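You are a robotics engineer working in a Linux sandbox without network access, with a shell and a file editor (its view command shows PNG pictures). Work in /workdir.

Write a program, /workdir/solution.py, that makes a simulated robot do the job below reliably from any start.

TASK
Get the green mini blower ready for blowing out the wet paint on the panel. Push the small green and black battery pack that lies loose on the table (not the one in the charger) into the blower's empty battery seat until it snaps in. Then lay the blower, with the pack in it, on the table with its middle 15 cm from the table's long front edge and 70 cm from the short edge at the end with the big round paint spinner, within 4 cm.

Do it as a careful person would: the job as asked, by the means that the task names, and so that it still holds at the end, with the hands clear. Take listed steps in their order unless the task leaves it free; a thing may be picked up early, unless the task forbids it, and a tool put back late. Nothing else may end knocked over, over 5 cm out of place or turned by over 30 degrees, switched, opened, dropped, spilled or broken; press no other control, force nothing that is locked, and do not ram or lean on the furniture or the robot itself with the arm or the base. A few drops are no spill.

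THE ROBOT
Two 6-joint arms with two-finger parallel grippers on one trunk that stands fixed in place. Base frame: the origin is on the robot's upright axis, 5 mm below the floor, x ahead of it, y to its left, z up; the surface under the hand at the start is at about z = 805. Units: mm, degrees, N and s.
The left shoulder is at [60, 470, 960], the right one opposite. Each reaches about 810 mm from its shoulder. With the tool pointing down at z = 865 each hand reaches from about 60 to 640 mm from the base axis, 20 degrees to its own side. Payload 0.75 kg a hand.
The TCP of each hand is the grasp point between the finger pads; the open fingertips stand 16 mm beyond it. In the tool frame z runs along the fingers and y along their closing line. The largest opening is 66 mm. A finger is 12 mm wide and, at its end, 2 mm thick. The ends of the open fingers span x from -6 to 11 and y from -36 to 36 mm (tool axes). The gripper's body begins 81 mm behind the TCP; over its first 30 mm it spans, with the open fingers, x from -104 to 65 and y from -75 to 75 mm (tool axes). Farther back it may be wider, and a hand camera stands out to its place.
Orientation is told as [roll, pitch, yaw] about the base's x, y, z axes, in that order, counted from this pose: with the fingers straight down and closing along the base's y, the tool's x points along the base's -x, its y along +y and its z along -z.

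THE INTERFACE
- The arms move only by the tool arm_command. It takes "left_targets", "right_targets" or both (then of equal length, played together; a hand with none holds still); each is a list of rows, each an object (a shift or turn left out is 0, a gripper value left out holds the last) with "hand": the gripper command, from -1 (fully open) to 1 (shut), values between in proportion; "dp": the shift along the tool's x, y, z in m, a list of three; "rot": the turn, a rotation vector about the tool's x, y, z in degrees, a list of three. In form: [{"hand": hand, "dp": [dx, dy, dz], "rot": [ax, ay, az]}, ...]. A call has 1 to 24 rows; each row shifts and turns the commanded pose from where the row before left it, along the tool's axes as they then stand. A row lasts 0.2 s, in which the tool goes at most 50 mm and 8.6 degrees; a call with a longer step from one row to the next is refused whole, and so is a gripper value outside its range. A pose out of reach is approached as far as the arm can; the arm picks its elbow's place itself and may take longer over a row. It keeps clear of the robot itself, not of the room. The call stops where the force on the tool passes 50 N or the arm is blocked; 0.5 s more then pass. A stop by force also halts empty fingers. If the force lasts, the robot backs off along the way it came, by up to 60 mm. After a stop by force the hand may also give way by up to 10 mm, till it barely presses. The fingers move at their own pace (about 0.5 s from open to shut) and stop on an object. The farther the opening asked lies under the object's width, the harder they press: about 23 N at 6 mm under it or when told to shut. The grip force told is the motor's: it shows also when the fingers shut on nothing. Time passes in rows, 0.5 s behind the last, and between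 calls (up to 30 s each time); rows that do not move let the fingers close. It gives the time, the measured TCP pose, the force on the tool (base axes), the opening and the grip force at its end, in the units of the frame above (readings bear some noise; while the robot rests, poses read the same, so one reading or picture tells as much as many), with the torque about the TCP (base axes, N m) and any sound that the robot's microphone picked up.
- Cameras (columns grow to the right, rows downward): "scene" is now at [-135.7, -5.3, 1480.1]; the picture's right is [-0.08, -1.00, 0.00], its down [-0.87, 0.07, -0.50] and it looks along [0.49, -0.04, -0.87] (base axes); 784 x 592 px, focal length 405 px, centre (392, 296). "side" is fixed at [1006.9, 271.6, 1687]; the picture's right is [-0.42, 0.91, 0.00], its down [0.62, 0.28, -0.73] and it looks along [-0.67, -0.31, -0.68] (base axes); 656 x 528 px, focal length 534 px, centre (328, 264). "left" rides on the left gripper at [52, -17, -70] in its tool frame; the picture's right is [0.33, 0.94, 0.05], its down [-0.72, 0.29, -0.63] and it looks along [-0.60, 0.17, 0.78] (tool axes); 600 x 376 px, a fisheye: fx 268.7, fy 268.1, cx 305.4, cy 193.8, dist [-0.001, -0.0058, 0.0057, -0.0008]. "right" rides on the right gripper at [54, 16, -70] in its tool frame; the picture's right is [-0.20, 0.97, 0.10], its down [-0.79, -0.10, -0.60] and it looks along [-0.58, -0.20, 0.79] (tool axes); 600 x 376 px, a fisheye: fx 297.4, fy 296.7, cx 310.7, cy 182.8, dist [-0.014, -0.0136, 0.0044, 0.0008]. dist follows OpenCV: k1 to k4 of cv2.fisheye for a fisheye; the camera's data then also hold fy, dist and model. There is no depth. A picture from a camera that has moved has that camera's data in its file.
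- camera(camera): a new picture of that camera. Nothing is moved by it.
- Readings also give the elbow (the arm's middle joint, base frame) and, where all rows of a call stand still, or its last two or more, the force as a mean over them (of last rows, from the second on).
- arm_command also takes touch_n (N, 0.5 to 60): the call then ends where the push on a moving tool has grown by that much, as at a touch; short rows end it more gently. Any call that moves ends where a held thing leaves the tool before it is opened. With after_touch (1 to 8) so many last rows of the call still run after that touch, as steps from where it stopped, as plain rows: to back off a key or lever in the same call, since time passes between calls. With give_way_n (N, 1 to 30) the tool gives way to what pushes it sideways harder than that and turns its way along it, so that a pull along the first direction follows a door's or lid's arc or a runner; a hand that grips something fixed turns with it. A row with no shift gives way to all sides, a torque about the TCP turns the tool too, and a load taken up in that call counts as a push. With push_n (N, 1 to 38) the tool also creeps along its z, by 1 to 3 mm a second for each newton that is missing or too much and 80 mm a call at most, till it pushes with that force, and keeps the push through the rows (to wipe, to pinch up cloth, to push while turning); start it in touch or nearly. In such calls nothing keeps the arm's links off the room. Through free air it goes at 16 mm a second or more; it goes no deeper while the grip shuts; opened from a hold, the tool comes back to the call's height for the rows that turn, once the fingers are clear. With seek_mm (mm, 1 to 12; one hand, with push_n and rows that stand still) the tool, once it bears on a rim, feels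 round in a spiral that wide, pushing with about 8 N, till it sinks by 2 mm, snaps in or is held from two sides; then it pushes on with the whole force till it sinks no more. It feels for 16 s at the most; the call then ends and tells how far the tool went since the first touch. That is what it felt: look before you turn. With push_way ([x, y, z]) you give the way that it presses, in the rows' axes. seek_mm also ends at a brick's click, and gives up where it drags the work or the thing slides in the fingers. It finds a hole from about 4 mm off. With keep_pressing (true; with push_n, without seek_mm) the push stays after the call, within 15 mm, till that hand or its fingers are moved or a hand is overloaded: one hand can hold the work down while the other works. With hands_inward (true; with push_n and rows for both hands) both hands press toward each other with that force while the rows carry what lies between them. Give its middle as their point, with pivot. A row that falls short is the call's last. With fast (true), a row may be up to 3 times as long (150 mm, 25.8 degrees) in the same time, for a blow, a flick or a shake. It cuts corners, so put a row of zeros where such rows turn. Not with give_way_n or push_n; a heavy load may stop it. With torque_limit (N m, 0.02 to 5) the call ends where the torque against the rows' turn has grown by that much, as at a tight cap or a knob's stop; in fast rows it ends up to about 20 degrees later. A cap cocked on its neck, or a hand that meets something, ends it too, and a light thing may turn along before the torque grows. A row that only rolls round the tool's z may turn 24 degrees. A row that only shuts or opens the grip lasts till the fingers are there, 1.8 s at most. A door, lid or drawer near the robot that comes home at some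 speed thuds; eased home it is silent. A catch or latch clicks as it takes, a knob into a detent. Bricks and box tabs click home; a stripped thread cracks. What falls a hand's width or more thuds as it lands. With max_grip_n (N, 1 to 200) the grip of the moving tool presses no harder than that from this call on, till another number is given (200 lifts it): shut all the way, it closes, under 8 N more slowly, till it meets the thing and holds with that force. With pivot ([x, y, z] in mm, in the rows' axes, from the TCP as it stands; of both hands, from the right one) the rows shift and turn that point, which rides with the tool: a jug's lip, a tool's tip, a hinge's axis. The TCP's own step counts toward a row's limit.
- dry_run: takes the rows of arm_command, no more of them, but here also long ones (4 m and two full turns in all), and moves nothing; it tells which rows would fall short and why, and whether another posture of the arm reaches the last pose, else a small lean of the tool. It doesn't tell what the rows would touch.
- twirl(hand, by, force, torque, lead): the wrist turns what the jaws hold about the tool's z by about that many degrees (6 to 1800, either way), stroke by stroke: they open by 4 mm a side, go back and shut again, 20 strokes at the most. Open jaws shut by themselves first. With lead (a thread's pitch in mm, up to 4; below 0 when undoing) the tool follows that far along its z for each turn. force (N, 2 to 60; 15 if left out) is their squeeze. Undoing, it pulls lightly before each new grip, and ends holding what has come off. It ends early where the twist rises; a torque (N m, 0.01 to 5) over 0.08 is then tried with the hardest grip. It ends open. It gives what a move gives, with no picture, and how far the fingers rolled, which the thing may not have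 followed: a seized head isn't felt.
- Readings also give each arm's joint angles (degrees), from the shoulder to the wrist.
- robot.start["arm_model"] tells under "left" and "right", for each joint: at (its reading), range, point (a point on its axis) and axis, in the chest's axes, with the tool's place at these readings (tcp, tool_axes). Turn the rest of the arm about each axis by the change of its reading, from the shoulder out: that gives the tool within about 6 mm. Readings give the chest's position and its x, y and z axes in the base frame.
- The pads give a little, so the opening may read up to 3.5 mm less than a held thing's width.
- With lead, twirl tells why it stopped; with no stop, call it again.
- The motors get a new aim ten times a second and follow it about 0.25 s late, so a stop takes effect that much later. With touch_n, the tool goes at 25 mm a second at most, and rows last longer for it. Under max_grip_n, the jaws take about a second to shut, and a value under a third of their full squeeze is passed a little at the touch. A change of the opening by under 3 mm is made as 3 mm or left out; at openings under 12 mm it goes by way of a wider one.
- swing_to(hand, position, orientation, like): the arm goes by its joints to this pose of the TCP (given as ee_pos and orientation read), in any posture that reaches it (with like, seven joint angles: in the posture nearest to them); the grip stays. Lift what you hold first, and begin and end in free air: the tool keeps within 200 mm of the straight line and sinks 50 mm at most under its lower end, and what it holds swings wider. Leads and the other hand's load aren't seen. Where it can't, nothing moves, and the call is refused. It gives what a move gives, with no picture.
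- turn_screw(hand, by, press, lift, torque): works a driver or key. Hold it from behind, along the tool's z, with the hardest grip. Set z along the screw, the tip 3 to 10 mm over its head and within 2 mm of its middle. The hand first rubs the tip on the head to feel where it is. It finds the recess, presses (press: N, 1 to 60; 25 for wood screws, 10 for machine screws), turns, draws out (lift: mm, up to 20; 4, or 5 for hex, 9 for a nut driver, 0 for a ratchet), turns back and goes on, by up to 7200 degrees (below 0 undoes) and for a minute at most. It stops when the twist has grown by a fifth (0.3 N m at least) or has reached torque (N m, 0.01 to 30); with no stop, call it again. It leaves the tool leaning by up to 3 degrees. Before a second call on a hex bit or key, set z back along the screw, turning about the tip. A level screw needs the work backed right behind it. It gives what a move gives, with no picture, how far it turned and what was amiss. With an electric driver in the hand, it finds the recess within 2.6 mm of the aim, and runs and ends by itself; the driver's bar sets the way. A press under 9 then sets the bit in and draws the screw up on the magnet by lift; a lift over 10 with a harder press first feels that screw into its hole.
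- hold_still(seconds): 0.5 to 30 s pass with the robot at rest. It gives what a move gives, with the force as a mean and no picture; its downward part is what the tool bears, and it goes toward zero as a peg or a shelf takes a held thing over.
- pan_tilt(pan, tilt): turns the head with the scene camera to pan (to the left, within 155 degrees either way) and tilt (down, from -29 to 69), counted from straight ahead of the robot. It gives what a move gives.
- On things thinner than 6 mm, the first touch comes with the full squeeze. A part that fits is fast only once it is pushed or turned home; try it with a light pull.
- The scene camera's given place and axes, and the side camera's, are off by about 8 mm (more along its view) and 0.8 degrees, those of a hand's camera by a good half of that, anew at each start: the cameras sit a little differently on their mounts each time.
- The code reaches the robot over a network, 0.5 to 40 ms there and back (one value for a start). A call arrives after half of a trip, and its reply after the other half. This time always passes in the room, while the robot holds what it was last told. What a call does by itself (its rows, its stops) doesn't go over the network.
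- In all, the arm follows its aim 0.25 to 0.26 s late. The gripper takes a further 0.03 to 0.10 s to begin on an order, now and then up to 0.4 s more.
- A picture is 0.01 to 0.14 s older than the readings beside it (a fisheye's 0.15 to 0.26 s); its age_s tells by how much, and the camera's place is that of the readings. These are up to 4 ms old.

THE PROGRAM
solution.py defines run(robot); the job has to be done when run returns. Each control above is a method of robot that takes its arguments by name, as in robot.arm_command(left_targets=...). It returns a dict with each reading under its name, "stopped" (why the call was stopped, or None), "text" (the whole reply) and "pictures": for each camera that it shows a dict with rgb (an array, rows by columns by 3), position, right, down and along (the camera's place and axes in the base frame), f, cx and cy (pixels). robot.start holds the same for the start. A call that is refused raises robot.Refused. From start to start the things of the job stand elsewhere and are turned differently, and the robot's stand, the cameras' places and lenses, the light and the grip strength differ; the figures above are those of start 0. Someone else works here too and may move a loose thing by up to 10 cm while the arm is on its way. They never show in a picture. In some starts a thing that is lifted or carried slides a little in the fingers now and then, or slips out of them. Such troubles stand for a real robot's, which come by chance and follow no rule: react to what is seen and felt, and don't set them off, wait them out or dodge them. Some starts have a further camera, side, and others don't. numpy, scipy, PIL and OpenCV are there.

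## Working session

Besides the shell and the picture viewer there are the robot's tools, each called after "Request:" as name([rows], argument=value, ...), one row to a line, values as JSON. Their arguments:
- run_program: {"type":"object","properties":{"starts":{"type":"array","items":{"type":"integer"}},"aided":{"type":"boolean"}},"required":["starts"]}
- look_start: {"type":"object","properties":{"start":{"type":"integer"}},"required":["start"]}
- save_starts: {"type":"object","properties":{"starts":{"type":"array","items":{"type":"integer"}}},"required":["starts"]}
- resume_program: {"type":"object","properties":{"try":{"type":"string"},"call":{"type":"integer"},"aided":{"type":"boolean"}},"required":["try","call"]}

Start 0 reads:
t: 0.0
left_ee_pos: [337.7, 107.7, 1016.0]
left_orientation: [0.5, 0.5, -0.1]
left_ft_force: [0.2, -0.5, 0.5]
left_moment: [0.09, 0.04, 0.0]
left_finger_gap: 66.0
left_grip_force: 0.1
left_joint angles: [52.5, 20.1, 0.0, 71.0, 0.1, 89.7, 52.3]
left_elbow: [156.9, 343.9, 1221.0]
right_ee_pos: [441.7, -293.6, 1016.2]
right_orientation: [-0.4, 0.6, 0.0]
right_ft_force: [0.0, -0.5, -0.1]
right_moment: [0.0, -0.09, 0.0]
right_finger_gap: 66.0
right_grip_force: 0.1
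right_joint angles: [24.8, 12.7, 0.0, 81.8, -0.1, 86.2, 24.7]
right_elbow: [173.1, -417.9, 1240.0]
chest position: [0.0, 0.0, 960.1]
chest axes: [[1.0, 0.0, 0.0], [0.0, 1.0, 0.0], [0.0, 0.0, 1.0]]
head pan, tilt: [-4.3, 60.3]
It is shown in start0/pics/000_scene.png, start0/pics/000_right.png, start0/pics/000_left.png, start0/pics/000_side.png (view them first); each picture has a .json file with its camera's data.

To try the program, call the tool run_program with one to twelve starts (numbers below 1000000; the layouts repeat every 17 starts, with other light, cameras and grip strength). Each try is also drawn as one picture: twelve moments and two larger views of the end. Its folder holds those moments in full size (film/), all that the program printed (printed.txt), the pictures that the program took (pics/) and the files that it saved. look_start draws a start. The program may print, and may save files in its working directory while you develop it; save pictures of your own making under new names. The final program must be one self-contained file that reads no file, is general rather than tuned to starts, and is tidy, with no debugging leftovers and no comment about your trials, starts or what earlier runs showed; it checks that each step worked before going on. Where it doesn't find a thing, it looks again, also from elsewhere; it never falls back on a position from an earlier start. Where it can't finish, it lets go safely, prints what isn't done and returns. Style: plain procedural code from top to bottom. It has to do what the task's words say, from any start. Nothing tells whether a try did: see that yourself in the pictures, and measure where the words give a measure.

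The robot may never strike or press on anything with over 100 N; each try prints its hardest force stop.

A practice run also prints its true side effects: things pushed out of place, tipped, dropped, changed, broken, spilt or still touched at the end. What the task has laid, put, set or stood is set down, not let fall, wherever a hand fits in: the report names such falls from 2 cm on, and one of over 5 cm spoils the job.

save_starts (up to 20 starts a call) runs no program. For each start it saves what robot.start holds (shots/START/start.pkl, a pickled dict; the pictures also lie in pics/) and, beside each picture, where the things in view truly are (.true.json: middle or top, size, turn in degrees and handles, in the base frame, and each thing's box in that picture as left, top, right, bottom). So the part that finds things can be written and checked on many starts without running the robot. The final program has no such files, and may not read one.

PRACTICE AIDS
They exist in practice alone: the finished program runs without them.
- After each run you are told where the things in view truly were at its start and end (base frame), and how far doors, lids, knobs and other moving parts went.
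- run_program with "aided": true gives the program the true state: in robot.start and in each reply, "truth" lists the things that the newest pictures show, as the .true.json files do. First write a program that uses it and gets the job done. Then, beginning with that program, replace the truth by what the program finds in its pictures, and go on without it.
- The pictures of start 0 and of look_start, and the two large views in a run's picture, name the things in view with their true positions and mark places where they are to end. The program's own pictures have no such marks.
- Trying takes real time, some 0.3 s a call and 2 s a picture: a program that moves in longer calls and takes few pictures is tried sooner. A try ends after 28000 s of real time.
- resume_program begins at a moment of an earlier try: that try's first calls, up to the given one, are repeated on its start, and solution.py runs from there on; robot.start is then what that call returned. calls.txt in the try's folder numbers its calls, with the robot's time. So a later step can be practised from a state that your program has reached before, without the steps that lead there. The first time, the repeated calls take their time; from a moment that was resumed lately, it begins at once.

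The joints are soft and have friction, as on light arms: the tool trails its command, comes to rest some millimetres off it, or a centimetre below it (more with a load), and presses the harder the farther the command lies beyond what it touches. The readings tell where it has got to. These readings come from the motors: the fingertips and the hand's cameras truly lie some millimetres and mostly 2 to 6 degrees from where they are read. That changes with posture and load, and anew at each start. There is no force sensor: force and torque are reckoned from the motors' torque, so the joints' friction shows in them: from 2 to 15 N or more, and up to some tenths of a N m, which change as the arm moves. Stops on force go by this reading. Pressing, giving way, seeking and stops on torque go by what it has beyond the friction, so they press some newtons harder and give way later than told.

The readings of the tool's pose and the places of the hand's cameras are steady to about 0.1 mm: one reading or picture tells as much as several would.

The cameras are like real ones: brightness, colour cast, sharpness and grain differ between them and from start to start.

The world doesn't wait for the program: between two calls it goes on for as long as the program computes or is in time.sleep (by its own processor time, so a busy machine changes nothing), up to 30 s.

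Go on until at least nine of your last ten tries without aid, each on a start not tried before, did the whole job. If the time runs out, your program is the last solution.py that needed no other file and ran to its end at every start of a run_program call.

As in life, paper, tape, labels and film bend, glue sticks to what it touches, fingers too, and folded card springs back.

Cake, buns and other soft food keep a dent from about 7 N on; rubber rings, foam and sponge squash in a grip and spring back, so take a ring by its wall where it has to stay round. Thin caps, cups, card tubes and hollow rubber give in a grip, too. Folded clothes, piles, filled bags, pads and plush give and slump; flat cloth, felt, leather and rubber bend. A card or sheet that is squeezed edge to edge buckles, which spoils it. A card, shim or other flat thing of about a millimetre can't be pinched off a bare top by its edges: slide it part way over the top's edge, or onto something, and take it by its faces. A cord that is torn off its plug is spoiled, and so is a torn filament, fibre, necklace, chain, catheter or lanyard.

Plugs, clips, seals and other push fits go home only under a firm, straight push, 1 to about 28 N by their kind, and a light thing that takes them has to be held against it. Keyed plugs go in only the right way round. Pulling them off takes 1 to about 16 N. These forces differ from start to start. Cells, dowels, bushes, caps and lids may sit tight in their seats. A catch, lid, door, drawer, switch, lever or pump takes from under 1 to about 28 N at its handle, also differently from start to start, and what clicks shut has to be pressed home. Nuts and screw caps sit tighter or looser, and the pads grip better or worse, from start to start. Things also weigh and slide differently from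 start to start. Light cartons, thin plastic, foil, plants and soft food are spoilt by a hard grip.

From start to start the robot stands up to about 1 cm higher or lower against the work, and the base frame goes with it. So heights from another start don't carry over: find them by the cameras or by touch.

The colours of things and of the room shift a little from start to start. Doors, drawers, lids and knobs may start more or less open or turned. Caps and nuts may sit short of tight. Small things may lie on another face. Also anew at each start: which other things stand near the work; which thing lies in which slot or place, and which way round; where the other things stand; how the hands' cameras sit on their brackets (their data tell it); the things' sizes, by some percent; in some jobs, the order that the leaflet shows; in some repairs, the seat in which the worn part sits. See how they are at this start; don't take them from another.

```bash
cd /workdir; ls -laR . | head -50; for f in start0/pics/*.json; do echo $f; cat $f; echo; done; nproc; free -g; python3 -V
```

```text
.:
total 16
drwxr-xr-x  4 agent agent 4096 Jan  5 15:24 .
drwxr-xr-x 22 root  root  4096 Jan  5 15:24 ..
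drwxr-xr-x  2 agent agent 4096 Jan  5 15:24 pics
drwxr-xr-x  3 agent agent 4096 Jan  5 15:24 start0

./pics:
total 8
drwxr-xr-x 2 agent agent 4096 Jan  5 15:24 .
drwxr-xr-x 4 agent agent 4096 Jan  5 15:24 ..

./start0:
total 12
drwxr-xr-x 3 agent agent 4096 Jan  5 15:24 .
drwxr-xr-x 4 agent agent 4096 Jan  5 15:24 ..
drwxr-xr-x 2 agent agent 4096 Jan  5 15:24 pics

./start0/pics:
total 1876
drwxr-xr-x 2 agent agent   4096 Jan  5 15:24 .
drwxr-xr-x 3 agent agent   4096 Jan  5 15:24 ..
-rw-r--r-- 1 agent agent    272 Jan  1  1970 000_left.json
-rw-r--r-- 1 agent agent 343060 Jan  1  1970 000_left.png
-rw-r--r-- 1 agent agent    275 Jan  1  1970 000_right.json
-rw-r--r-- 1 agent agent 328037 Jan  1  1970 000_right.png
-rw-r--r-- 1 agent agent    197 Jan  1  1970 000_scene.json
-rw-r--r-- 1 agent agent 652402 Jan  1  1970 000_scene.png
-rw-r--r-- 1 agent agent    195 Jan  1  1970 000_side.json
-rw-r--r-- 1 agent agent 565037 Jan  1  1970 000_side.png
start0/pics/000_left.json
{"position": [286.5, 89.9, 1086.2], "right": [-0.3325, 0.9423, -0.0393], "down": [0.7289, 0.2832, 0.6233], "along": [0.5985, 0.1786, -0.781], "f": 268.7, "cx": 305.4, "cy": 193.8, "fy": 268.1, "dist": [-0.001, -0.0058, 0.0057, -0.0008], "model": "fisheye", "age_s": 0.231}
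start0/pics/000_right.json
{"position": [388.3, -276.7, 1086.9], "right": [0.2007, 0.9739, -0.1065], "down": [0.7971, -0.0991, 0.5957], "along": [0.5696, -0.2044, -0.7961], "f": 297.4, "cx": 310.7, "cy": 182.8, "fy": 296.7, "dist": [-0.014, -0.0136, 0.0044, 0.0008], "model": "fisheye", "age_s": 0.223}
start0/pics/000_scene.json
{"position": [-135.7, -5.3, 1480.1], "right": [-0.0751, -0.9972, 0.0], "down": [-0.8659, 0.0652, -0.4959], "along": [0.4945, -0.0373, -0.8684], "f": 404.6, "cx": 392.0, "cy": 296.0, "age_s": 0.043}
start0/pics/000_side.json
{"position": [1006.9, 271.6, 1687.0], "right": [-0.4168, 0.909, 0.0], "down": [0.6187, 0.2837, -0.7326], "along": [-0.666, -0.3053, -0.6806], "f": 533.9, "cx": 328.0, "cy": 264.0, "age_s": 0.082}
2
               total        used        free      shared  buff/cache   available
Mem:               3           0           3           0           0           3
Swap:              0           0           0
Python 3.13.15
```

View /workdir/start0/pics/000_scene.png

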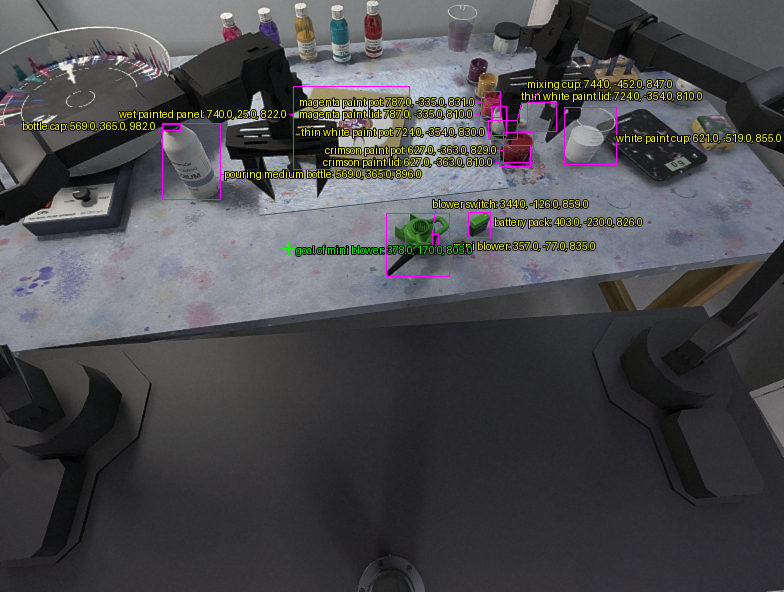

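View /workdir/start0/pics/000_side.png

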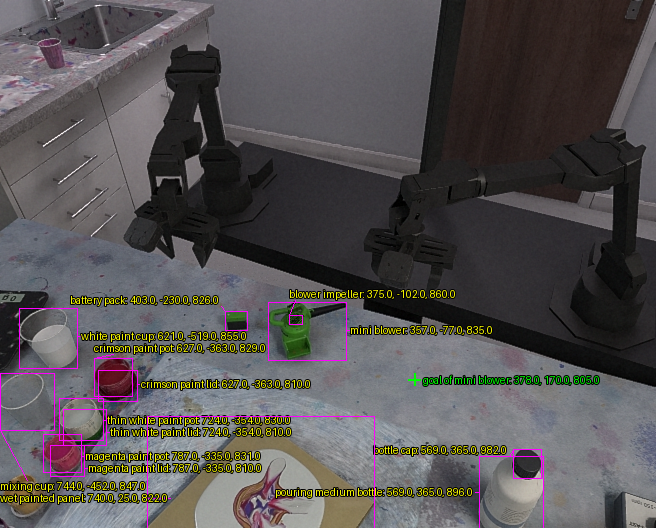

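View /workdir/start0/pics/000_left.png

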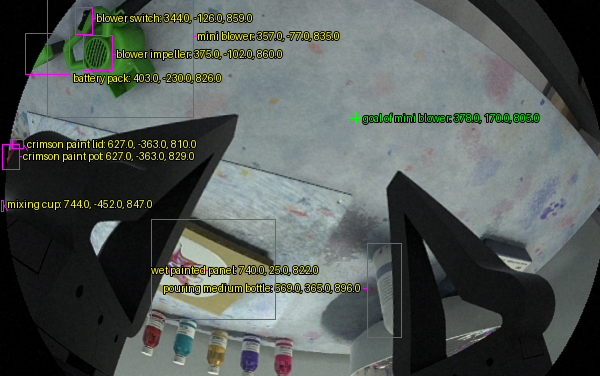

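View /workdir/start0/pics/000_right.png

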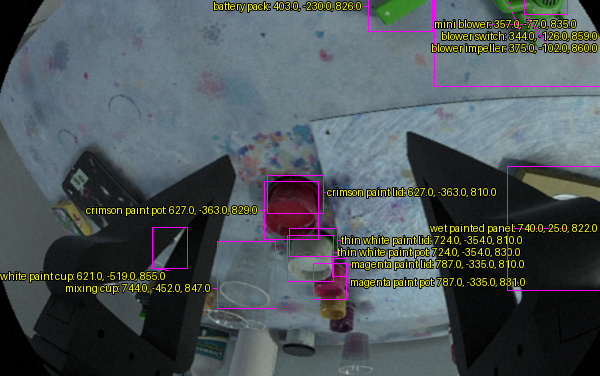

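Request:
save_starts(starts=[0,1,2,3,4,5,6,7,8,9,10,11,12,13,14,15,16,17,18,19])

```text
shots/0: start.pkl, pics/000_scene.true.json, pics/000_right.true.json, pics/000_left.true.json, pics/000_side.true.json
shots/1: start.pkl, pics/000_scene.true.json, pics/000_right.true.json, pics/000_left.true.json, pics/000_side.true.json
shots/2: start.pkl, pics/000_scene.true.json, pics/000_right.true.json, pics/000_left.true.json, pics/000_side.true.json
shots/3: start.pkl, pics/000_scene.true.json, pics/000_right.true.json, pics/000_left.true.json, pics/000_side.true.json
shots/4: start.pkl, pics/000_scene.true.json, pics/000_right.true.json, pics/000_left.true.json, pics/000_side.true.json
shots/5: start.pkl, pics/000_scene.true.json, pics/000_right.true.json, pics/000_left.true.json, pics/000_side.true.json
shots/6: start.pkl, pics/000_scene.true.json, pics/000_right.true.json, pics/000_left.true.json, pics/000_side.true.json
shots/7: start.pkl, pics/000_scene.true.json, pics/000_right.true.json, pics/000_left.true.json, pics/000_side.true.json
shots/8: start.pkl, pics/000_scene.true.json, pics/000_right.true.json, pics/000_left.true.json, pics/000_side.true.json
shots/9: start.pkl, pics/000_scene.true.json, pics/000_right.true.json, pics/000_left.true.json, pics/000_side.true.json
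shots/10: start.pkl, pics/000_scene.true.json, pics/000_right.true.json, pics/000_left.true.json, pics/000_side.true.json
shots/11: start.pkl, pics/000_scene.true.json, pics/000_right.true.json, pics/000_left.true.json, pics/000_side.true.json
shots/12: start.pkl, pics/000_scene.true.json, pics/000_right.true.json, pics/000_left.true.json, pics/000_side.true.json
shots/13: start.pkl, pics/000_scene.true.json, pics/000_right.true.json, pics/000_left.true.json, pics/000_side.true.json
shots/14: start.pkl, pics/000_scene.true.json, pics/000_right.true.json, pics/000_left.true.json, pics/000_side.true.json
shots/15: start.pkl, pics/000_scene.true.json, pics/000_right.true.json, pics/000_left.true.json, pics/000_side.true.json
shots/16: start.pkl, pics/000_scene.true.json, pics/000_right.true.json, pics/000_left.true.json, pics/000_side.true.json
shots/17: start.pkl, pics/000_scene.true.json, pics/000_right.true.json, pics/000_left.true.json, pics/000_side.true.json
shots/18: start.pkl, pics/000_scene.true.json, pics/000_right.true.json, pics/000_left.true.json, pics/000_side.true.json
shots/19: start.pkl, pics/000_scene.true.json, pics/000_right.true.json, pics/000_left.true.json, pics/000_side.true.json
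```

```bash
cd /workdir; ls shots/0 shots/0/pics; cat shots/0/pics/000_scene.true.json; echo; python3 -c "
import pickle
s=pickle.load(open('shots/0/start.pkl','rb'))
for k,v in s.items():
    if k=='pictures':
        for c,p in v.items(): print(c,{a:(b if a!='rgb' else b.shape) for a,b in p.items()})
    else: print(k,repr(v))
"; pip list 2>/dev/null
```

```text
shots/0:
pics
start.pkl

shots/0/pics:
000_left.json
000_left.png
000_left.true.json
000_right.json
000_right.png
000_right.true.json
000_scene.json
000_scene.png
000_scene.true.json
000_side.json
000_side.png
000_side.true.json
{"time_s": 0.0, "things": [{"name": "mini blower", "centre": [357.0, -77.0, 835.0], "size": [173.0, 98.0, 61.0], "yaw": 133.0, "tilt": 0, "foot_top_z": [805.0, 866.0], "box": [386, 213, 449, 276]}, {"name": "pouring table front", "top": [369.0, -52.0, 805.0], "size": [1100.0, 240.0], "yaw": -86.0}, {"name": "battery pack", "centre": [403.0, -230.0, 826.0], "size": [42.0, 18.0, 42.0], "yaw": -60.0, "tilt": 0, "foot_top_z": [805.0, 847.0], "box": [468, 212, 490, 237]}, {"name": "blower switch", "centre": [344.0, -126.0, 859.0], "handles": [[350.0, -131.0, 858.0]], "moves": "turns", "axis": [0.0, 0.0, 1.0], "pivot": [344.0, -124.0, 858.0], "now": 8.0, "shut_open": [8.0, -8.0], "box": [432, 234, 438, 247]}, {"name": "blower impeller", "centre": [375.0, -102.0, 860.0], "moves": "turns", "axis": [0.0, 0.0, 1.0], "pivot": [375.0, -102.0, 858.0], "now": -0.0, "shut_open": [0.0, 360.0]}, {"name": "crimson paint pot", "centre": [627.0, -363.0, 829.0], "size": [64.0, 62.0, 42.0], "yaw": -26.0, "tilt": 0, "foot_top_z": [807.0, 850.0], "box": [503, 132, 533, 162]}, {"name": "crimson paint lid", "centre": [627.0, -363.0, 810.0], "size": [71.0, 71.0, 11.0], "yaw": -26.0, "tilt": 180, "foot_top_z": [804.0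, 815.0], "box": [499, 145, 530, 166]}, {"name": "white paint cup", "centre": [621.0, -519.0, 855.0], "size": [84.0, 82.0, 100.0], "yaw": -86.0, "tilt": 0, "foot_top_z": [805.0, 905.0], "box": [564, 107, 616, 164]}, {"name": "bottle cap", "centre": [569.0, 365.0, 982.0], "size": [34.0, 34.0, 18.0], "yaw": -114.0, "tilt": 0, "foot_top_z": [973.0, 991.0], "box": [162, 124, 180, 130]}, {"name": "thin white paint pot", "centre": [724.0, -354.0, 830.0], "size": [62.0, 61.0, 46.0], "yaw": 44.0, "tilt": 0, "foot_top_z": [807.0, 853.0], "box": [491, 106, 506, 135]}, {"name": "thin white paint lid", "centre": [724.0, -354.0, 810.0], "size": [70.0, 70.0, 11.0], "yaw": 44.0, "tilt": 180, "foot_top_z": [804.0, 815.0], "box": [488, 120, 517, 139]}, {"name": "pouring medium bottle", "centre": [569.0, 365.0, 896.0], "size": [68.0, 68.0, 183.0], "yaw": -114.0, "tilt": 0, "foot_top_z": [805.0, 988.0], "box": [162, 123, 220, 199]}, {"name": "mixing cup", "centre": [744.0, -452.0, 847.0], "size": [74.0, 72.0, 85.0], "yaw": -103.0, "tilt": 0, "foot_top_z": [805.0, 890.0], "box": [527, 102, 556, 131]}, {"name": "magenta paint pot", "centre": [787.0, -335.0, 831.0], "size": [48.0, 46.0, 46.0], "yaw": -152.0, "tilt": 0, "foot_top_z": [807.0, 854.0], "box": [481, 91, 500, 117]}, {"name": "magenta paint lid", "centre": [787.0, -335.0, 810.0], "size": [54.0, 53.0, 11.0], "yaw": -152.0, "tilt": 180, "foot_top_z": [805.0, 816.0], "box": [479, 107, 492, 121]}, {"name": "wet painted panel", "centre": [740.0, 25.0, 822.0], "size": [254.0, 254.0, 28.0], "yaw": -103.0, "tilt": 0, "foot_top_z": [808.0, 836.0], "box": [293, 86, 409, 169]}]}
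stopped None
text 't: 0.0\nleft_ee_pos: [337.7, 107.7, 1016.0]\nleft_orientation: [0.5, 0.5, -0.1]\nleft_ft_force: [0.2, -0.5, 0.5]\nleft_moment: [0.09, 0.04, 0.0]\nleft_finger_gap: 66.0\nleft_grip_force: 0.1\nleft_joint angles: [52.5, 20.1, 0.0, 71.0, 0.1, 89.7, 52.3]\nleft_elbow: [156.9, 343.9, 1221.0]\nright_ee_pos: [441.7, -293.6, 1016.2]\nright_orientation: [-0.4, 0.6, 0.0]\nright_ft_force: [0.0, -0.5, -0.1]\nright_moment: [0.0, -0.09, 0.0]\nright_finger_gap: 66.0\nright_grip_force: 0.1\nright_joint angles: [24.8, 12.7, 0.0, 81.8, -0.1, 86.2, 24.7]\nright_elbow: [173.1, -417.9, 1240.0]\nchest position: [0.0, 0.0, 960.1]\nchest axes: [[1.0, 0.0, 0.0], [0.0, 1.0, 0.0], [0.0, 0.0, 1.0]]\nhead pan, tilt: [-4.3, 60.3]'
t 0.0
left_ee_pos [337.7, 107.7, 1016.0]
left_orientation [0.5, 0.5, -0.1]
left_ft_force [0.2, -0.5, 0.5]
left_moment [0.09, 0.04, 0.0]
left_finger_gap 66.0
left_grip_force 0.1
left_joint angles [52.5, 20.1, 0.0, 71.0, 0.1, 89.7, 52.3]
left_elbow [156.9, 343.9, 1221.0]
right_ee_pos [441.7, -293.6, 1016.2]
right_orientation [-0.4, 0.6, 0.0]
right_ft_force [0.0, -0.5, -0.1]
right_moment [0.0, -0.09, 0.0]
right_finger_gap 66.0
right_grip_force 0.1
right_joint angles [24.8, 12.7, 0.0, 81.8, -0.1, 86.2, 24.7]
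right_elbow [173.1, -417.9, 1240.0]
chest position [0.0, 0.0, 960.1]
chest axes [[1.0, 0.0, 0.0], [0.0, 1.0, 0.0], [0.0, 0.0, 1.0]]
head pan, tilt [-4.3, 60.3]
scene {'position': array([-135.7,   -5.3, 1480.1]), 'right': array([-0.0751, -0.9972,  0.    ]), 'down': array([-0.8659,  0.0652, -0.4959]), 'along': array([ 0.4945, -0.0373, -0.8684]), 'f': 404.6, 'cx': 392.0, 'cy': 296.0, 'age_s': 0.043, 'rgb': (592, 784, 3)}
right {'position': array([ 388.3, -276.7, 1086.9]), 'right': array([ 0.2007,  0.9739, -0.1065]), 'down': array([ 0.7971, -0.0991,  0.5957]), 'along': array([ 0.5696, -0.2044, -0.7961]), 'f': 297.4, 'cx': 310.7, 'cy': 182.8, 'fy': 296.7, 'dist': array([-0.014 , -0.0136,  0.0044,  0.0008]), 'model': 'fisheye', 'age_s': 0.223, 'rgb': (376, 600, 3)}
left {'position': array([ 286.5,   89.9, 1086.2]), 'right': array([-0.3325,  0.9423, -0.0393]), 'down': array([0.7289, 0.2832, 0.6233]), 'along': array([ 0.5985,  0.1786, -0.781 ]), 'f': 268.7, 'cx': 305.4, 'cy': 193.8, 'fy': 268.1, 'dist': array([-0.001 , -0.0058,  0.0057, -0.0008]), 'model': 'fisheye', 'age_s': 0.231, 'rgb': (376, 600, 3)}
side {'position': array([1006.9,  271.6, 1687. ]), 'right': array([-0.4168,  0.909 ,  0.    ]), 'down': array([ 0.6187,  0.2837, -0.7326]), 'along': array([-0.666 , -0.3053, -0.6806]), 'f': 533.9, 'cx': 328.0, 'cy': 264.0, 'age_s': 0.082, 'rgb': (528, 656, 3)}
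arm_model {'left': {'at': [52.5, 20.07, 0.0, 70.96, 0.15, 89.68, 52.34], 'range': [[-175.0, 175.0], [-104.0, 70.0], [0.0, 0.0], [2.0, 178.0], [-175.0, 175.0], [-105.0, 126.0], [-175.0, 175.0]], 'point': [[60.0, 470.0, -48.1], [60.0, 470.0, 0.0], [60.0, 470.0, 0.0], [156.7, 343.9, 261.3], [278.5, 185.3, 257.7], [339.4, 106.0, 255.9], [338.4, 106.9, 151.2]], 'axis': [[0.0, 0.0, -1.0], [0.7933, 0.6088, 0.0], [0.0, 0.0, 0.0], [0.7933, 0.6088, 0.0], [-0.6087, 0.7932, 0.0181], [0.7933, 0.6089, -0.0026], [0.0096, -0.0083, 0.9999]], 'slides': [False, False, False, False, False, False, False], 'tcp': [337.5, 107.7, 56.2], 'tool_axes': [[-1.0, 0.0019, 0.0088], [0.002, 1.0, 0.0083], [-0.0088, 0.0083, -0.9999]]}, 'right': {'at': [24.82, 12.72, 0.0, 81.8, -0.08, 86.23, 24.74], 'range': [[-175.0, 175.0], [-104.0, 70.0], [0.0, 0.0], [2.0, 178.0], [-175.0, 175.0], [-105.0, 126.0], [-175.0, 175.0]], 'point': [[60.0, -470.0, -48.0], [60.0, -470.0, 0.0], [60.0, -470.0, 0.0], [172.7, -417.9, 279.5], [353.7, -334.2, 263.7], [444.1, -292.3, 255.8], [442.9, -293.1, 151.1]], 'axis': [[0.0, 0.0, 1.0], [-0.4198, 0.9076, 0.0], [0.0, 0.0, 0.0], [-0.4198, 0.9076, 0.0], [0.9048, 0.4185, -0.0789], [-0.4199, 0.9076, -0.0015], [-0.0114, -0.0069, -0.9999]], 'slides': [False, False, False, False, False, False, False], 'tcp': [441.9, -293.7, 56.1], 'tool_axes': [[-0.9999, -0.0008, 0.0106], [-0.0008, 1.0, -0.0069], [-0.0106, -0.0069, -0.9999]]}}
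```

View /workdir/shots/0/pics/000_scene.png

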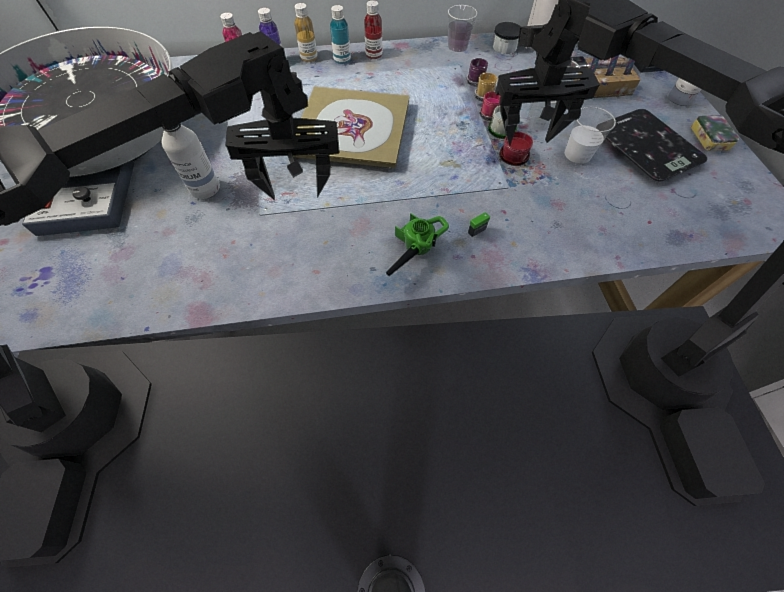

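```bash
cd /workdir; cat > ov.py <<'E'
import pickle,json,numpy as np,cv2
ims=[];crops=[]
for i in range(20):
    s=pickle.load(open(f'shots/{i}/start.pkl','rb'))
    T={}
    for c in s['pictures']:
        for t in json.load(open(f'shots/{i}/pics/000_{c}.true.json'))['things']:
            if t['name'] not in T or c=='scene': T[t['name']]=t
    b=T.get('mini blower');p=T.get('battery pack');tb=T.get('pouring table front')
    print(i,'B',b['centre'],b['size'],b['yaw'],b['tilt'],'| P',p['centre'],p['size'],p['yaw'],p['tilt'],'| T',tb['top'],tb['yaw'], s['head pan, tilt'],s['left_ee_pos'],s['right_ee_pos'])
    im=s['pictures']['scene']['rgb'][:,:,::-1].copy()
    cv2.putText(im,str(i),(10,580),0,1.5,(0,255,255),3)
    ims.append(cv2.resize(im,(392,296),interpolation=cv2.INTER_AREA))
    if i in (0,1,2): print(sorted(T))
    print('    ',{c:(p['rgb'].shape,p['f']) for c,p in s['pictures'].items()})
cv2.imwrite('ov.png',np.vstack([np.hstack(ims[r*4:r*4+4]) for r in range(5)]))
E
python3 ov.py; python3 -c "import cv2,scipy,numpy;print(cv2.__version__,scipy.__version__,numpy.__version__)"; python3 -c "import matplotlib"; which gcc
```

```text
0 B [357.0, -77.0, 835.0] [173.0, 98.0, 61.0] 133.0 0 | P [403.0, -230.0, 826.0] [42.0, 18.0, 42.0] -60.0 0 | T [369.0, -52.0, 805.0] -86.0 [-4.3, 60.3] [337.7, 107.7, 1016.0] [441.7, -293.6, 1016.2]
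['battery pack', 'blower impeller', 'blower switch', 'bottle cap', 'crimson paint lid', 'crimson paint pot', 'magenta paint lid', 'magenta paint pot', 'mini blower', 'mixing cup', 'pouring medium bottle', 'pouring table front', 'thin white paint lid', 'thin white paint pot', 'wet painted panel', 'white paint cup']
     {'scene': ((592, 784, 3), 404.6), 'right': ((376, 600, 3), 297.4), 'left': ((376, 600, 3), 268.7), 'side': ((528, 656, 3), 533.9)}
1 B [534.0, 27.0, 837.0] [173.0, 98.0, 61.0] -43.0 0 | P [506.0, -223.0, 827.0] [42.0, 18.0, 42.0] -82.0 0 | T [497.0, -52.0, 806.0] -95.0 [-4.9, 55.4] [271.5, 100.5, 1056.6] [326.3, -137.9, 1056.1]
['battery pack', 'blower impeller', 'blower switch', 'bottle cap', 'mini blower', 'pouring table front', 'washing-up liquid bottle']
     {'scene': ((592, 784, 3), 322.1), 'right': ((376, 600, 3), 306.4), 'left': ((376, 600, 3), 296.4), 'side': ((528, 656, 3), 572.4)}
2 B [282.0, 44.0, 837.0] [173.0, 98.0, 61.0] -134.0 0 | P [338.0, -256.0, 828.0] [42.0, 18.0, 42.0] -107.0 0 | T [325.0, -62.0, 807.0] -89.0 [-6.7, 52.1] [310.0, 172.2, 1115.1] [328.2, -132.8, 1018.2]
['battery pack', 'blower impeller', 'blower switch', 'bottle cap', 'crimson paint lid', 'crimson paint pot', 'mini blower', 'pouring table front']
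     {'scene': ((592, 784, 3), 349.2), 'right': ((376, 600, 3), 292.4), 'left': ((376, 600, 3), 293.9), 'side': ((528, 656, 3), 648.6)}
3 B [396.0, 56.0, 822.0] [173.0, 98.0, 61.0] -172.0 0 | P [466.0, -174.0, 813.0] [42.0, 18.0, 42.0] -68.0 0 | T [425.0, 7.0, 792.0] -84.0 [1.9, 48.6] [365.9, 203.5, 1003.3] [335.0, -115.6, 1047.2]
     {'scene': ((592, 784, 3), 401.9), 'right': ((376, 600, 3), 270.0), 'left': ((376, 600, 3), 295.0), 'side': ((528, 656, 3), 725.3)}
4 B [347.0, -42.0, 837.0] [173.0, 98.0, 61.0] 99.0 0 | P [364.0, -295.0, 828.0] [42.0, 18.0, 42.0] -128.0 0 | T [346.0, -101.0, 807.0] -90.0 [-6.4, 50.3] [286.6, 44.1, 1061.7] [331.1, -255.7, 1108.5]
     {'scene': ((592, 784, 3), 335.7), 'right': ((376, 600, 3), 280.0), 'left': ((376, 600, 3), 276.3), 'side': ((528, 656, 3), 571.3)}
5 B [357.0, -25.0, 834.0] [173.0, 98.0, 61.0] -134.0 0 | P [400.0, -180.0, 824.0] [42.0, 18.0, 42.0] -58.0 0 | T [360.0, -6.0, 803.0] -86.0 [0.4, 62.1] [332.9, 121.3, 1036.1] [324.1, -142.7, 1013.9]
     {'scene': ((592, 784, 3), 341.5), 'right': ((376, 600, 3), 309.4), 'left': ((376, 600, 3), 277.5), 'side': ((528, 656, 3), 552.9)}
6 B [401.0, -40.0, 831.0] [173.0, 98.0, 61.0] 132.0 0 | P [419.0, -263.0, 821.0] [42.0, 18.0, 42.0] -64.0 0 | T [378.0, -80.0, 800.0] -86.0 [-6.0, 44.8] [339.4, 101.6, 1012.0] [402.7, -275.6, 1059.7]
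     {'scene': ((592, 784, 3), 322.5), 'right': ((376, 600, 3), 302.8), 'left': ((376, 600, 3), 287.4), 'side': ((528, 656, 3), 582.4)}
7 B [382.0, -12.0, 836.0] [173.0, 98.0, 61.0] 83.0 0 | P [391.0, -282.0, 827.0] [42.0, 18.0, 42.0] -140.0 0 | T [378.0, -91.0, 806.0] -93.0 [-7.0, 46.2] [338.5, 105.3, 1016.3] [347.4, -232.5, 1075.7]
     {'scene': ((592, 784, 3), 368.4), 'right': ((376, 600, 3), 290.4), 'left': ((376, 600, 3), 281.4), 'side': ((528, 656, 3), 636.1)}
8 B [438.0, 31.0, 825.0] [173.0, 98.0, 61.0] 22.0 0 | P [369.0, -253.0, 815.0] [42.0, 18.0, 42.0] -99.0 0 | T [372.0, -68.0, 794.0] -92.0 [-5.5, 41.5] [273.8, 95.8, 1068.4] [330.3, -126.8, 1005.5]
     {'scene': ((592, 784, 3), 336.9), 'right': ((376, 600, 3), 274.0), 'left': ((376, 600, 3), 272.0), 'side': ((528, 656, 3), 536.5)}
9 B [418.0, -25.0, 835.0] [173.0, 98.0, 61.0] 96.0 0 | P [411.0, -224.0, 825.0] [42.0, 18.0, 42.0] -113.0 0 | T [383.0, -53.0, 804.0] -89.0 [-3.0, 53.2] [277.6, 84.5, 1065.5] [314.9, -162.2, 1047.4]
     {'scene': ((592, 784, 3), 381.5), 'right': ((376, 600, 3), 287.2), 'left': ((376, 600, 3), 305.5), 'side': ((528, 656, 3), 557.0)}
10 B [583.0, -15.0, 830.0] [173.0, 98.0, 61.0] 27.0 0 | P [533.0, -180.0, 820.0] [42.0, 18.0, 42.0] -40.0 0 | T [535.0, -12.0, 799.0] -97.0 [-11.7, 53.1] [274.7, 94.9, 1082.2] [314.7, -163.0, 1057.7]
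     {'scene': ((592, 784, 3), 398.9), 'right': ((376, 600, 3), 283.5), 'left': ((376, 600, 3), 308.4), 'side': ((528, 656, 3), 524.4)}
11 B [447.0, 43.0, 834.0] [173.0, 98.0, 61.0] 96.0 0 | P [397.0, -125.0, 825.0] [42.0, 18.0, 42.0] -84.0 0 | T [400.0, 44.0, 804.0] -96.0 [6.3, 44.2] [322.6, 147.0, 1035.7] [280.1, -75.2, 1049.0]
     {'scene': ((592, 784, 3), 300.5), 'right': ((376, 600, 3), 284.3), 'left': ((376, 600, 3), 289.6), 'side': ((528, 656, 3), 510.6)}
12 B [384.0, -75.0, 840.0] [173.0, 98.0, 61.0] -80.0 0 | P [400.0, -211.0, 831.0] [42.0, 18.0, 42.0] -74.0 0 | T [383.0, -24.0, 810.0] -87.0 [-3.4, 60.5] [281.7, 70.0, 1091.9] [301.1, -186.4, 1084.5]
     {'scene': ((592, 784, 3), 364.7), 'right': ((376, 600, 3), 301.0), 'left': ((376, 600, 3), 300.4), 'side': ((528, 656, 3), 651.3)}
13 B [371.0, -60.0, 840.0] [173.0, 98.0, 61.0] 108.0 0 | P [370.0, -213.0, 830.0] [42.0, 18.0, 42.0] -42.0 0 | T [362.0, -37.0, 809.0] -91.0 [-4.3, 63.3] [280.2, 76.0, 1050.3] [315.9, -161.4, 1092.9]
     {'scene': ((592, 784, 3), 365.5), 'right': ((376, 600, 3), 287.2), 'left': ((376, 600, 3), 283.3), 'side': ((528, 656, 3), 532.0)}
14 B [438.0, 14.0, 822.0] [173.0, 98.0, 61.0] -70.0 0 | P [426.0, -283.0, 812.0] [42.0, 18.0, 42.0] -57.0 0 | T [391.0, -92.0, 791.0] -86.0 [-6.8, 59.5] [325.7, 140.5, 1047.9] [304.7, -181.5, 1124.1]
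     {'scene': ((592, 784, 3), 355.7), 'right': ((376, 600, 3), 286.9), 'left': ((376, 600, 3), 279.8), 'side': ((528, 656, 3), 532.7)}
15 B [433.0, -1.0, 834.0] [173.0, 98.0, 61.0] 85.0 0 | P [427.0, -247.0, 825.0] [42.0, 18.0, 42.0] -49.0 0 | T [385.0, -69.0, 804.0] -86.0 [-7.1, 59.5] [276.6, 86.7, 1090.5] [313.5, -165.6, 1052.5]
     {'scene': ((592, 784, 3), 323.3), 'right': ((376, 600, 3), 302.8), 'left': ((376, 600, 3), 281.2), 'side': ((528, 656, 3), 541.3)}
16 B [410.0, 83.0, 832.0] [173.0, 98.0, 61.0] -103.0 0 | P [415.0, -141.0, 823.0] [42.0, 18.0, 42.0] -108.0 0 | T [386.0, 42.0, 802.0] -87.0 [4.7, 61.6] [300.1, 188.6, 1119.7] [350.5, -47.1, 1012.4]
     {'scene': ((592, 784, 3), 333.7), 'right': ((376, 600, 3), 284.9), 'left': ((376, 600, 3), 307.9), 'side': ((528, 656, 3), 721.7)}
17 B [357.0, -77.0, 835.0] [173.0, 98.0, 61.0] 133.0 0 | P [403.0, -230.0, 826.0] [42.0, 18.0, 42.0] -60.0 0 | T [369.0, -52.0, 805.0] -86.0 [-4.5, 42.0] [336.0, 112.2, 1016.1] [311.5, -169.3, 1075.5]
     {'scene': ((592, 784, 3), 294.3), 'right': ((376, 600, 3), 290.0), 'left': ((376, 600, 3), 301.5), 'side': ((528, 656, 3), 632.7)}
18 B [534.0, 27.0, 837.0] [173.0, 98.0, 61.0] -43.0 0 | P [506.0, -223.0, 827.0] [42.0, 18.0, 42.0] -82.0 0 | T [497.0, -52.0, 806.0] -95.0 [-0.1, 53.1] [322.0, 146.8, 1046.0] [330.5, -128.2, 1053.2]
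     {'scene': ((592, 784, 3), 308.5), 'right': ((376, 600, 3), 274.6), 'left': ((376, 600, 3), 282.1), 'side': ((528, 656, 3), 597.8)}
19 B [282.0, 44.0, 837.0] [173.0, 98.0, 61.0] -134.0 0 | P [338.0, -256.0, 828.0] [42.0, 18.0, 42.0] -107.0 0 | T [325.0, -62.0, 807.0] -89.0 [-3.7, 50.3] [272.2, 101.3, 1080.1] [322.6, -145.7, 1064.3]
     {'scene': ((592, 784, 3), 309.9), 'right': ((376, 600, 3), 302.4), 'left': ((376, 600, 3), 299.3), 'side': ((528, 656, 3), 686.9)}
4.12.0 1.16.1 2.3.5Traceback (most recent call last):
  File "<string>", line 1, in <module>
    import matplotlib
ModuleNotFoundError: No module named 'matplotlib'
which: no gcc in (/usr/local/sbin:/usr/local/bin:/usr/sbin:/usr/bin:/sbin:/bin)
```

View /workdir/ov.png

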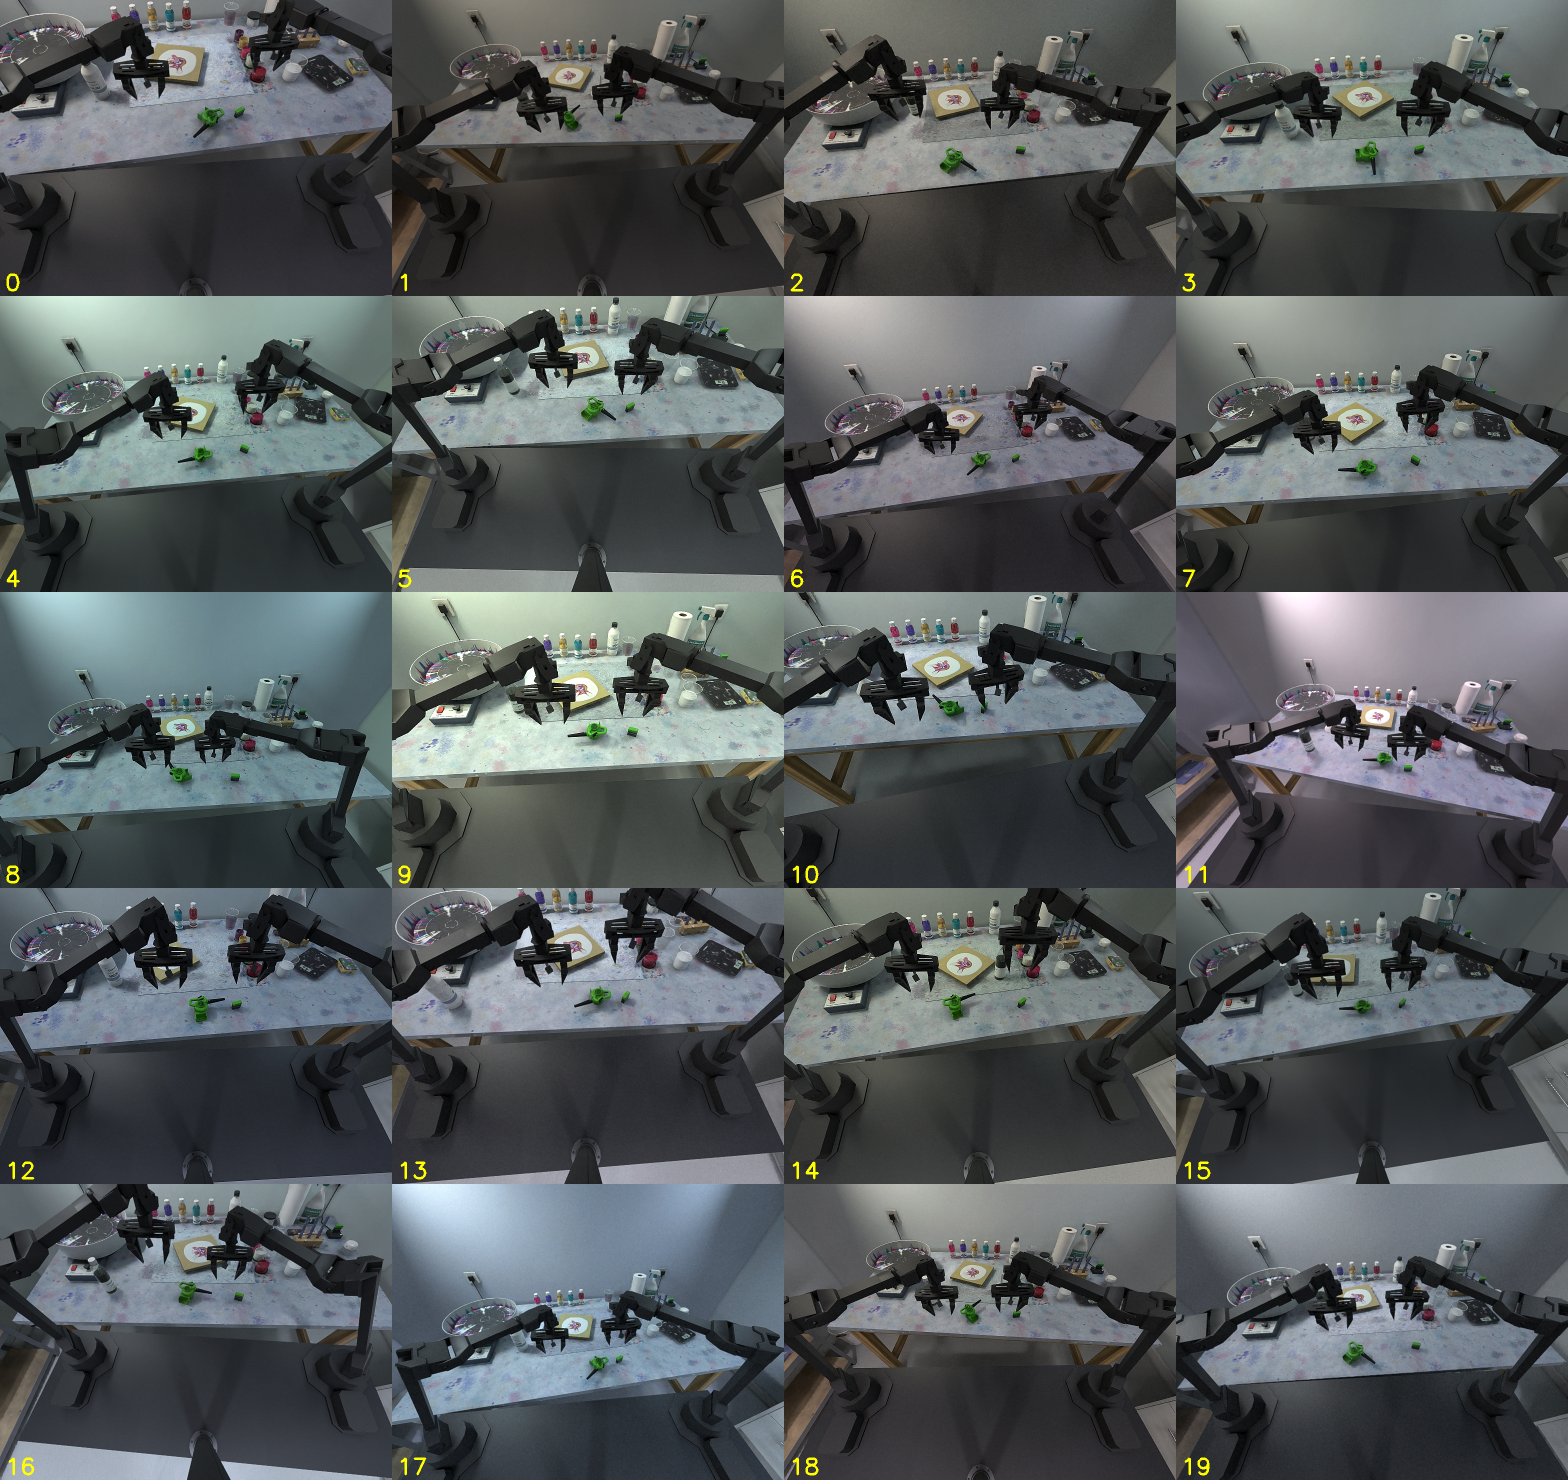

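```bash
cd /workdir; cat > crop.py <<'E'
import pickle,json,numpy as np,cv2
rows=[]
for i in range(18):
    s=pickle.load(open(f'shots/{i}/start.pkl','rb'))
    r=[]
    for c in ('scene','side'):
        T={t['name']:t for t in json.load(open(f'shots/{i}/pics/000_{c}.true.json'))['things']}
        im=s['pictures'][c]['rgb'][:,:,::-1]
        b=T.get('mini blower',{}).get('box',[100,100,150,150])
        cx,cy=(b[0]+b[2])/2,(b[1]+b[3])/2
        cr=cv2.getRectSubPix(np.ascontiguousarray(im),(84,84),(cx,cy))
        cr=cv2.resize(cr,(260,260),interpolation=cv2.INTER_CUBIC)
        cv2.putText(cr,f"{i} {T.get('mini blower',{}).get('yaw')}",(5,20),0,.6,(0,255,255),2)
        r.append(cr)
    rows.append(np.hstack(r))
cv2.imwrite('crop.png',np.vstack([np.hstack(rows[r*3:r*3+3]) for r in range(6)]))
E
python3 crop.py
cat > solution.py <<'E'
import numpy as np, pickle
from scipy.spatial.transform import Rotation as Rot
R0=np.diag([-1.,1,-1])
S={}
def pose(h):
    r=S['r']
    return np.array(r[h+'_ee_pos']),Rot.from_euler('xyz',r[h+'_orientation'],degrees=True).as_matrix()@R0
def ori(r,p,y): return Rot.from_euler('xyz',[r,p,y],degrees=True).as_matrix()@R0
def move(robot,h,p,R,**kw):
    p0,Ra=S['cmd'][h]
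    p=np.array(p,float)
    rv=Rot.from_matrix(Ra.T@R).as_rotvec(degrees=True)
    n=int(max(np.linalg.norm(p-p0)/35,np.linalg.norm(rv)/8))+1
    rows=[]
    for i in range(n):
        Ri=Ra@Rot.from_rotvec(rv*i/n,degrees=True).as_matrix()
        rows.append({'dp':list(Ri.T@(p-p0)/n/1000),'rot':list(rv/n)})
    for i in range(0,n,24):
        S['r']=robot.arm_command(**{h+'_targets':rows[i:i+24]},**kw)
    S['cmd'][h]=(p,R)
    q,Q=pose(h)
    print(h,p.round(1),'err',(q-p).round(1),Rot.from_matrix(Q@R.T).as_rotvec(degrees=True).round(1),S['r']['stopped'],S['r'][h+'_ft_force'],S['r'][h+'_joint angles'],list(S['r'].get('pictures',{})))
def run(robot):
    S['r']=robot.start
    S['cmd']={h:pose(h) for h in('left','right')}
    print(robot.start['truth'])
    T={t['name']:t for t in robot.start['truth']}
    b=np.array(T['mini blower']['centre']);p=np.array(T['battery pack']['centre'])
    log=[]
    def shot(c):
        r=robot.camera(camera=c); log.append(r)
    move(robot,'left',[330,250,1050],ori(0,0,0))
    print(S['r']['text'])
    for yaw in (0,45,90,135,170,90,0,-45,-90,-135):
        R=ori(0,0,yaw)
        move(robot,'right',p+[0,0,65]+R@[-15,0,0],R); shot('right')
    move(robot,'right',[330,-350,1050],ori(0,0,0))
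    b=np.array(T['blower impeller']['centre'])
    for yaw in (0,45,90,0,-45,-90,-135,-180,-220):
        R=ori(0,0,yaw)
        move(robot,'left',b+[0,0,60]+R@[-20,0,0],R); shot('left')
    print(log[-1]['text'])
    move(robot,'left',[330,250,1050],ori(0,0,-90))
    for pan,tilt in ((0,45),(45,40),(65,35),(-45,40)):
        r=robot.pan_tilt(pan=pan,tilt=tilt); print(r['text'],list(r.get('pictures',{}))); shot('scene')
    pickle.dump(log,open('log.pkl','wb'))
E
```

```text
(no output)
```

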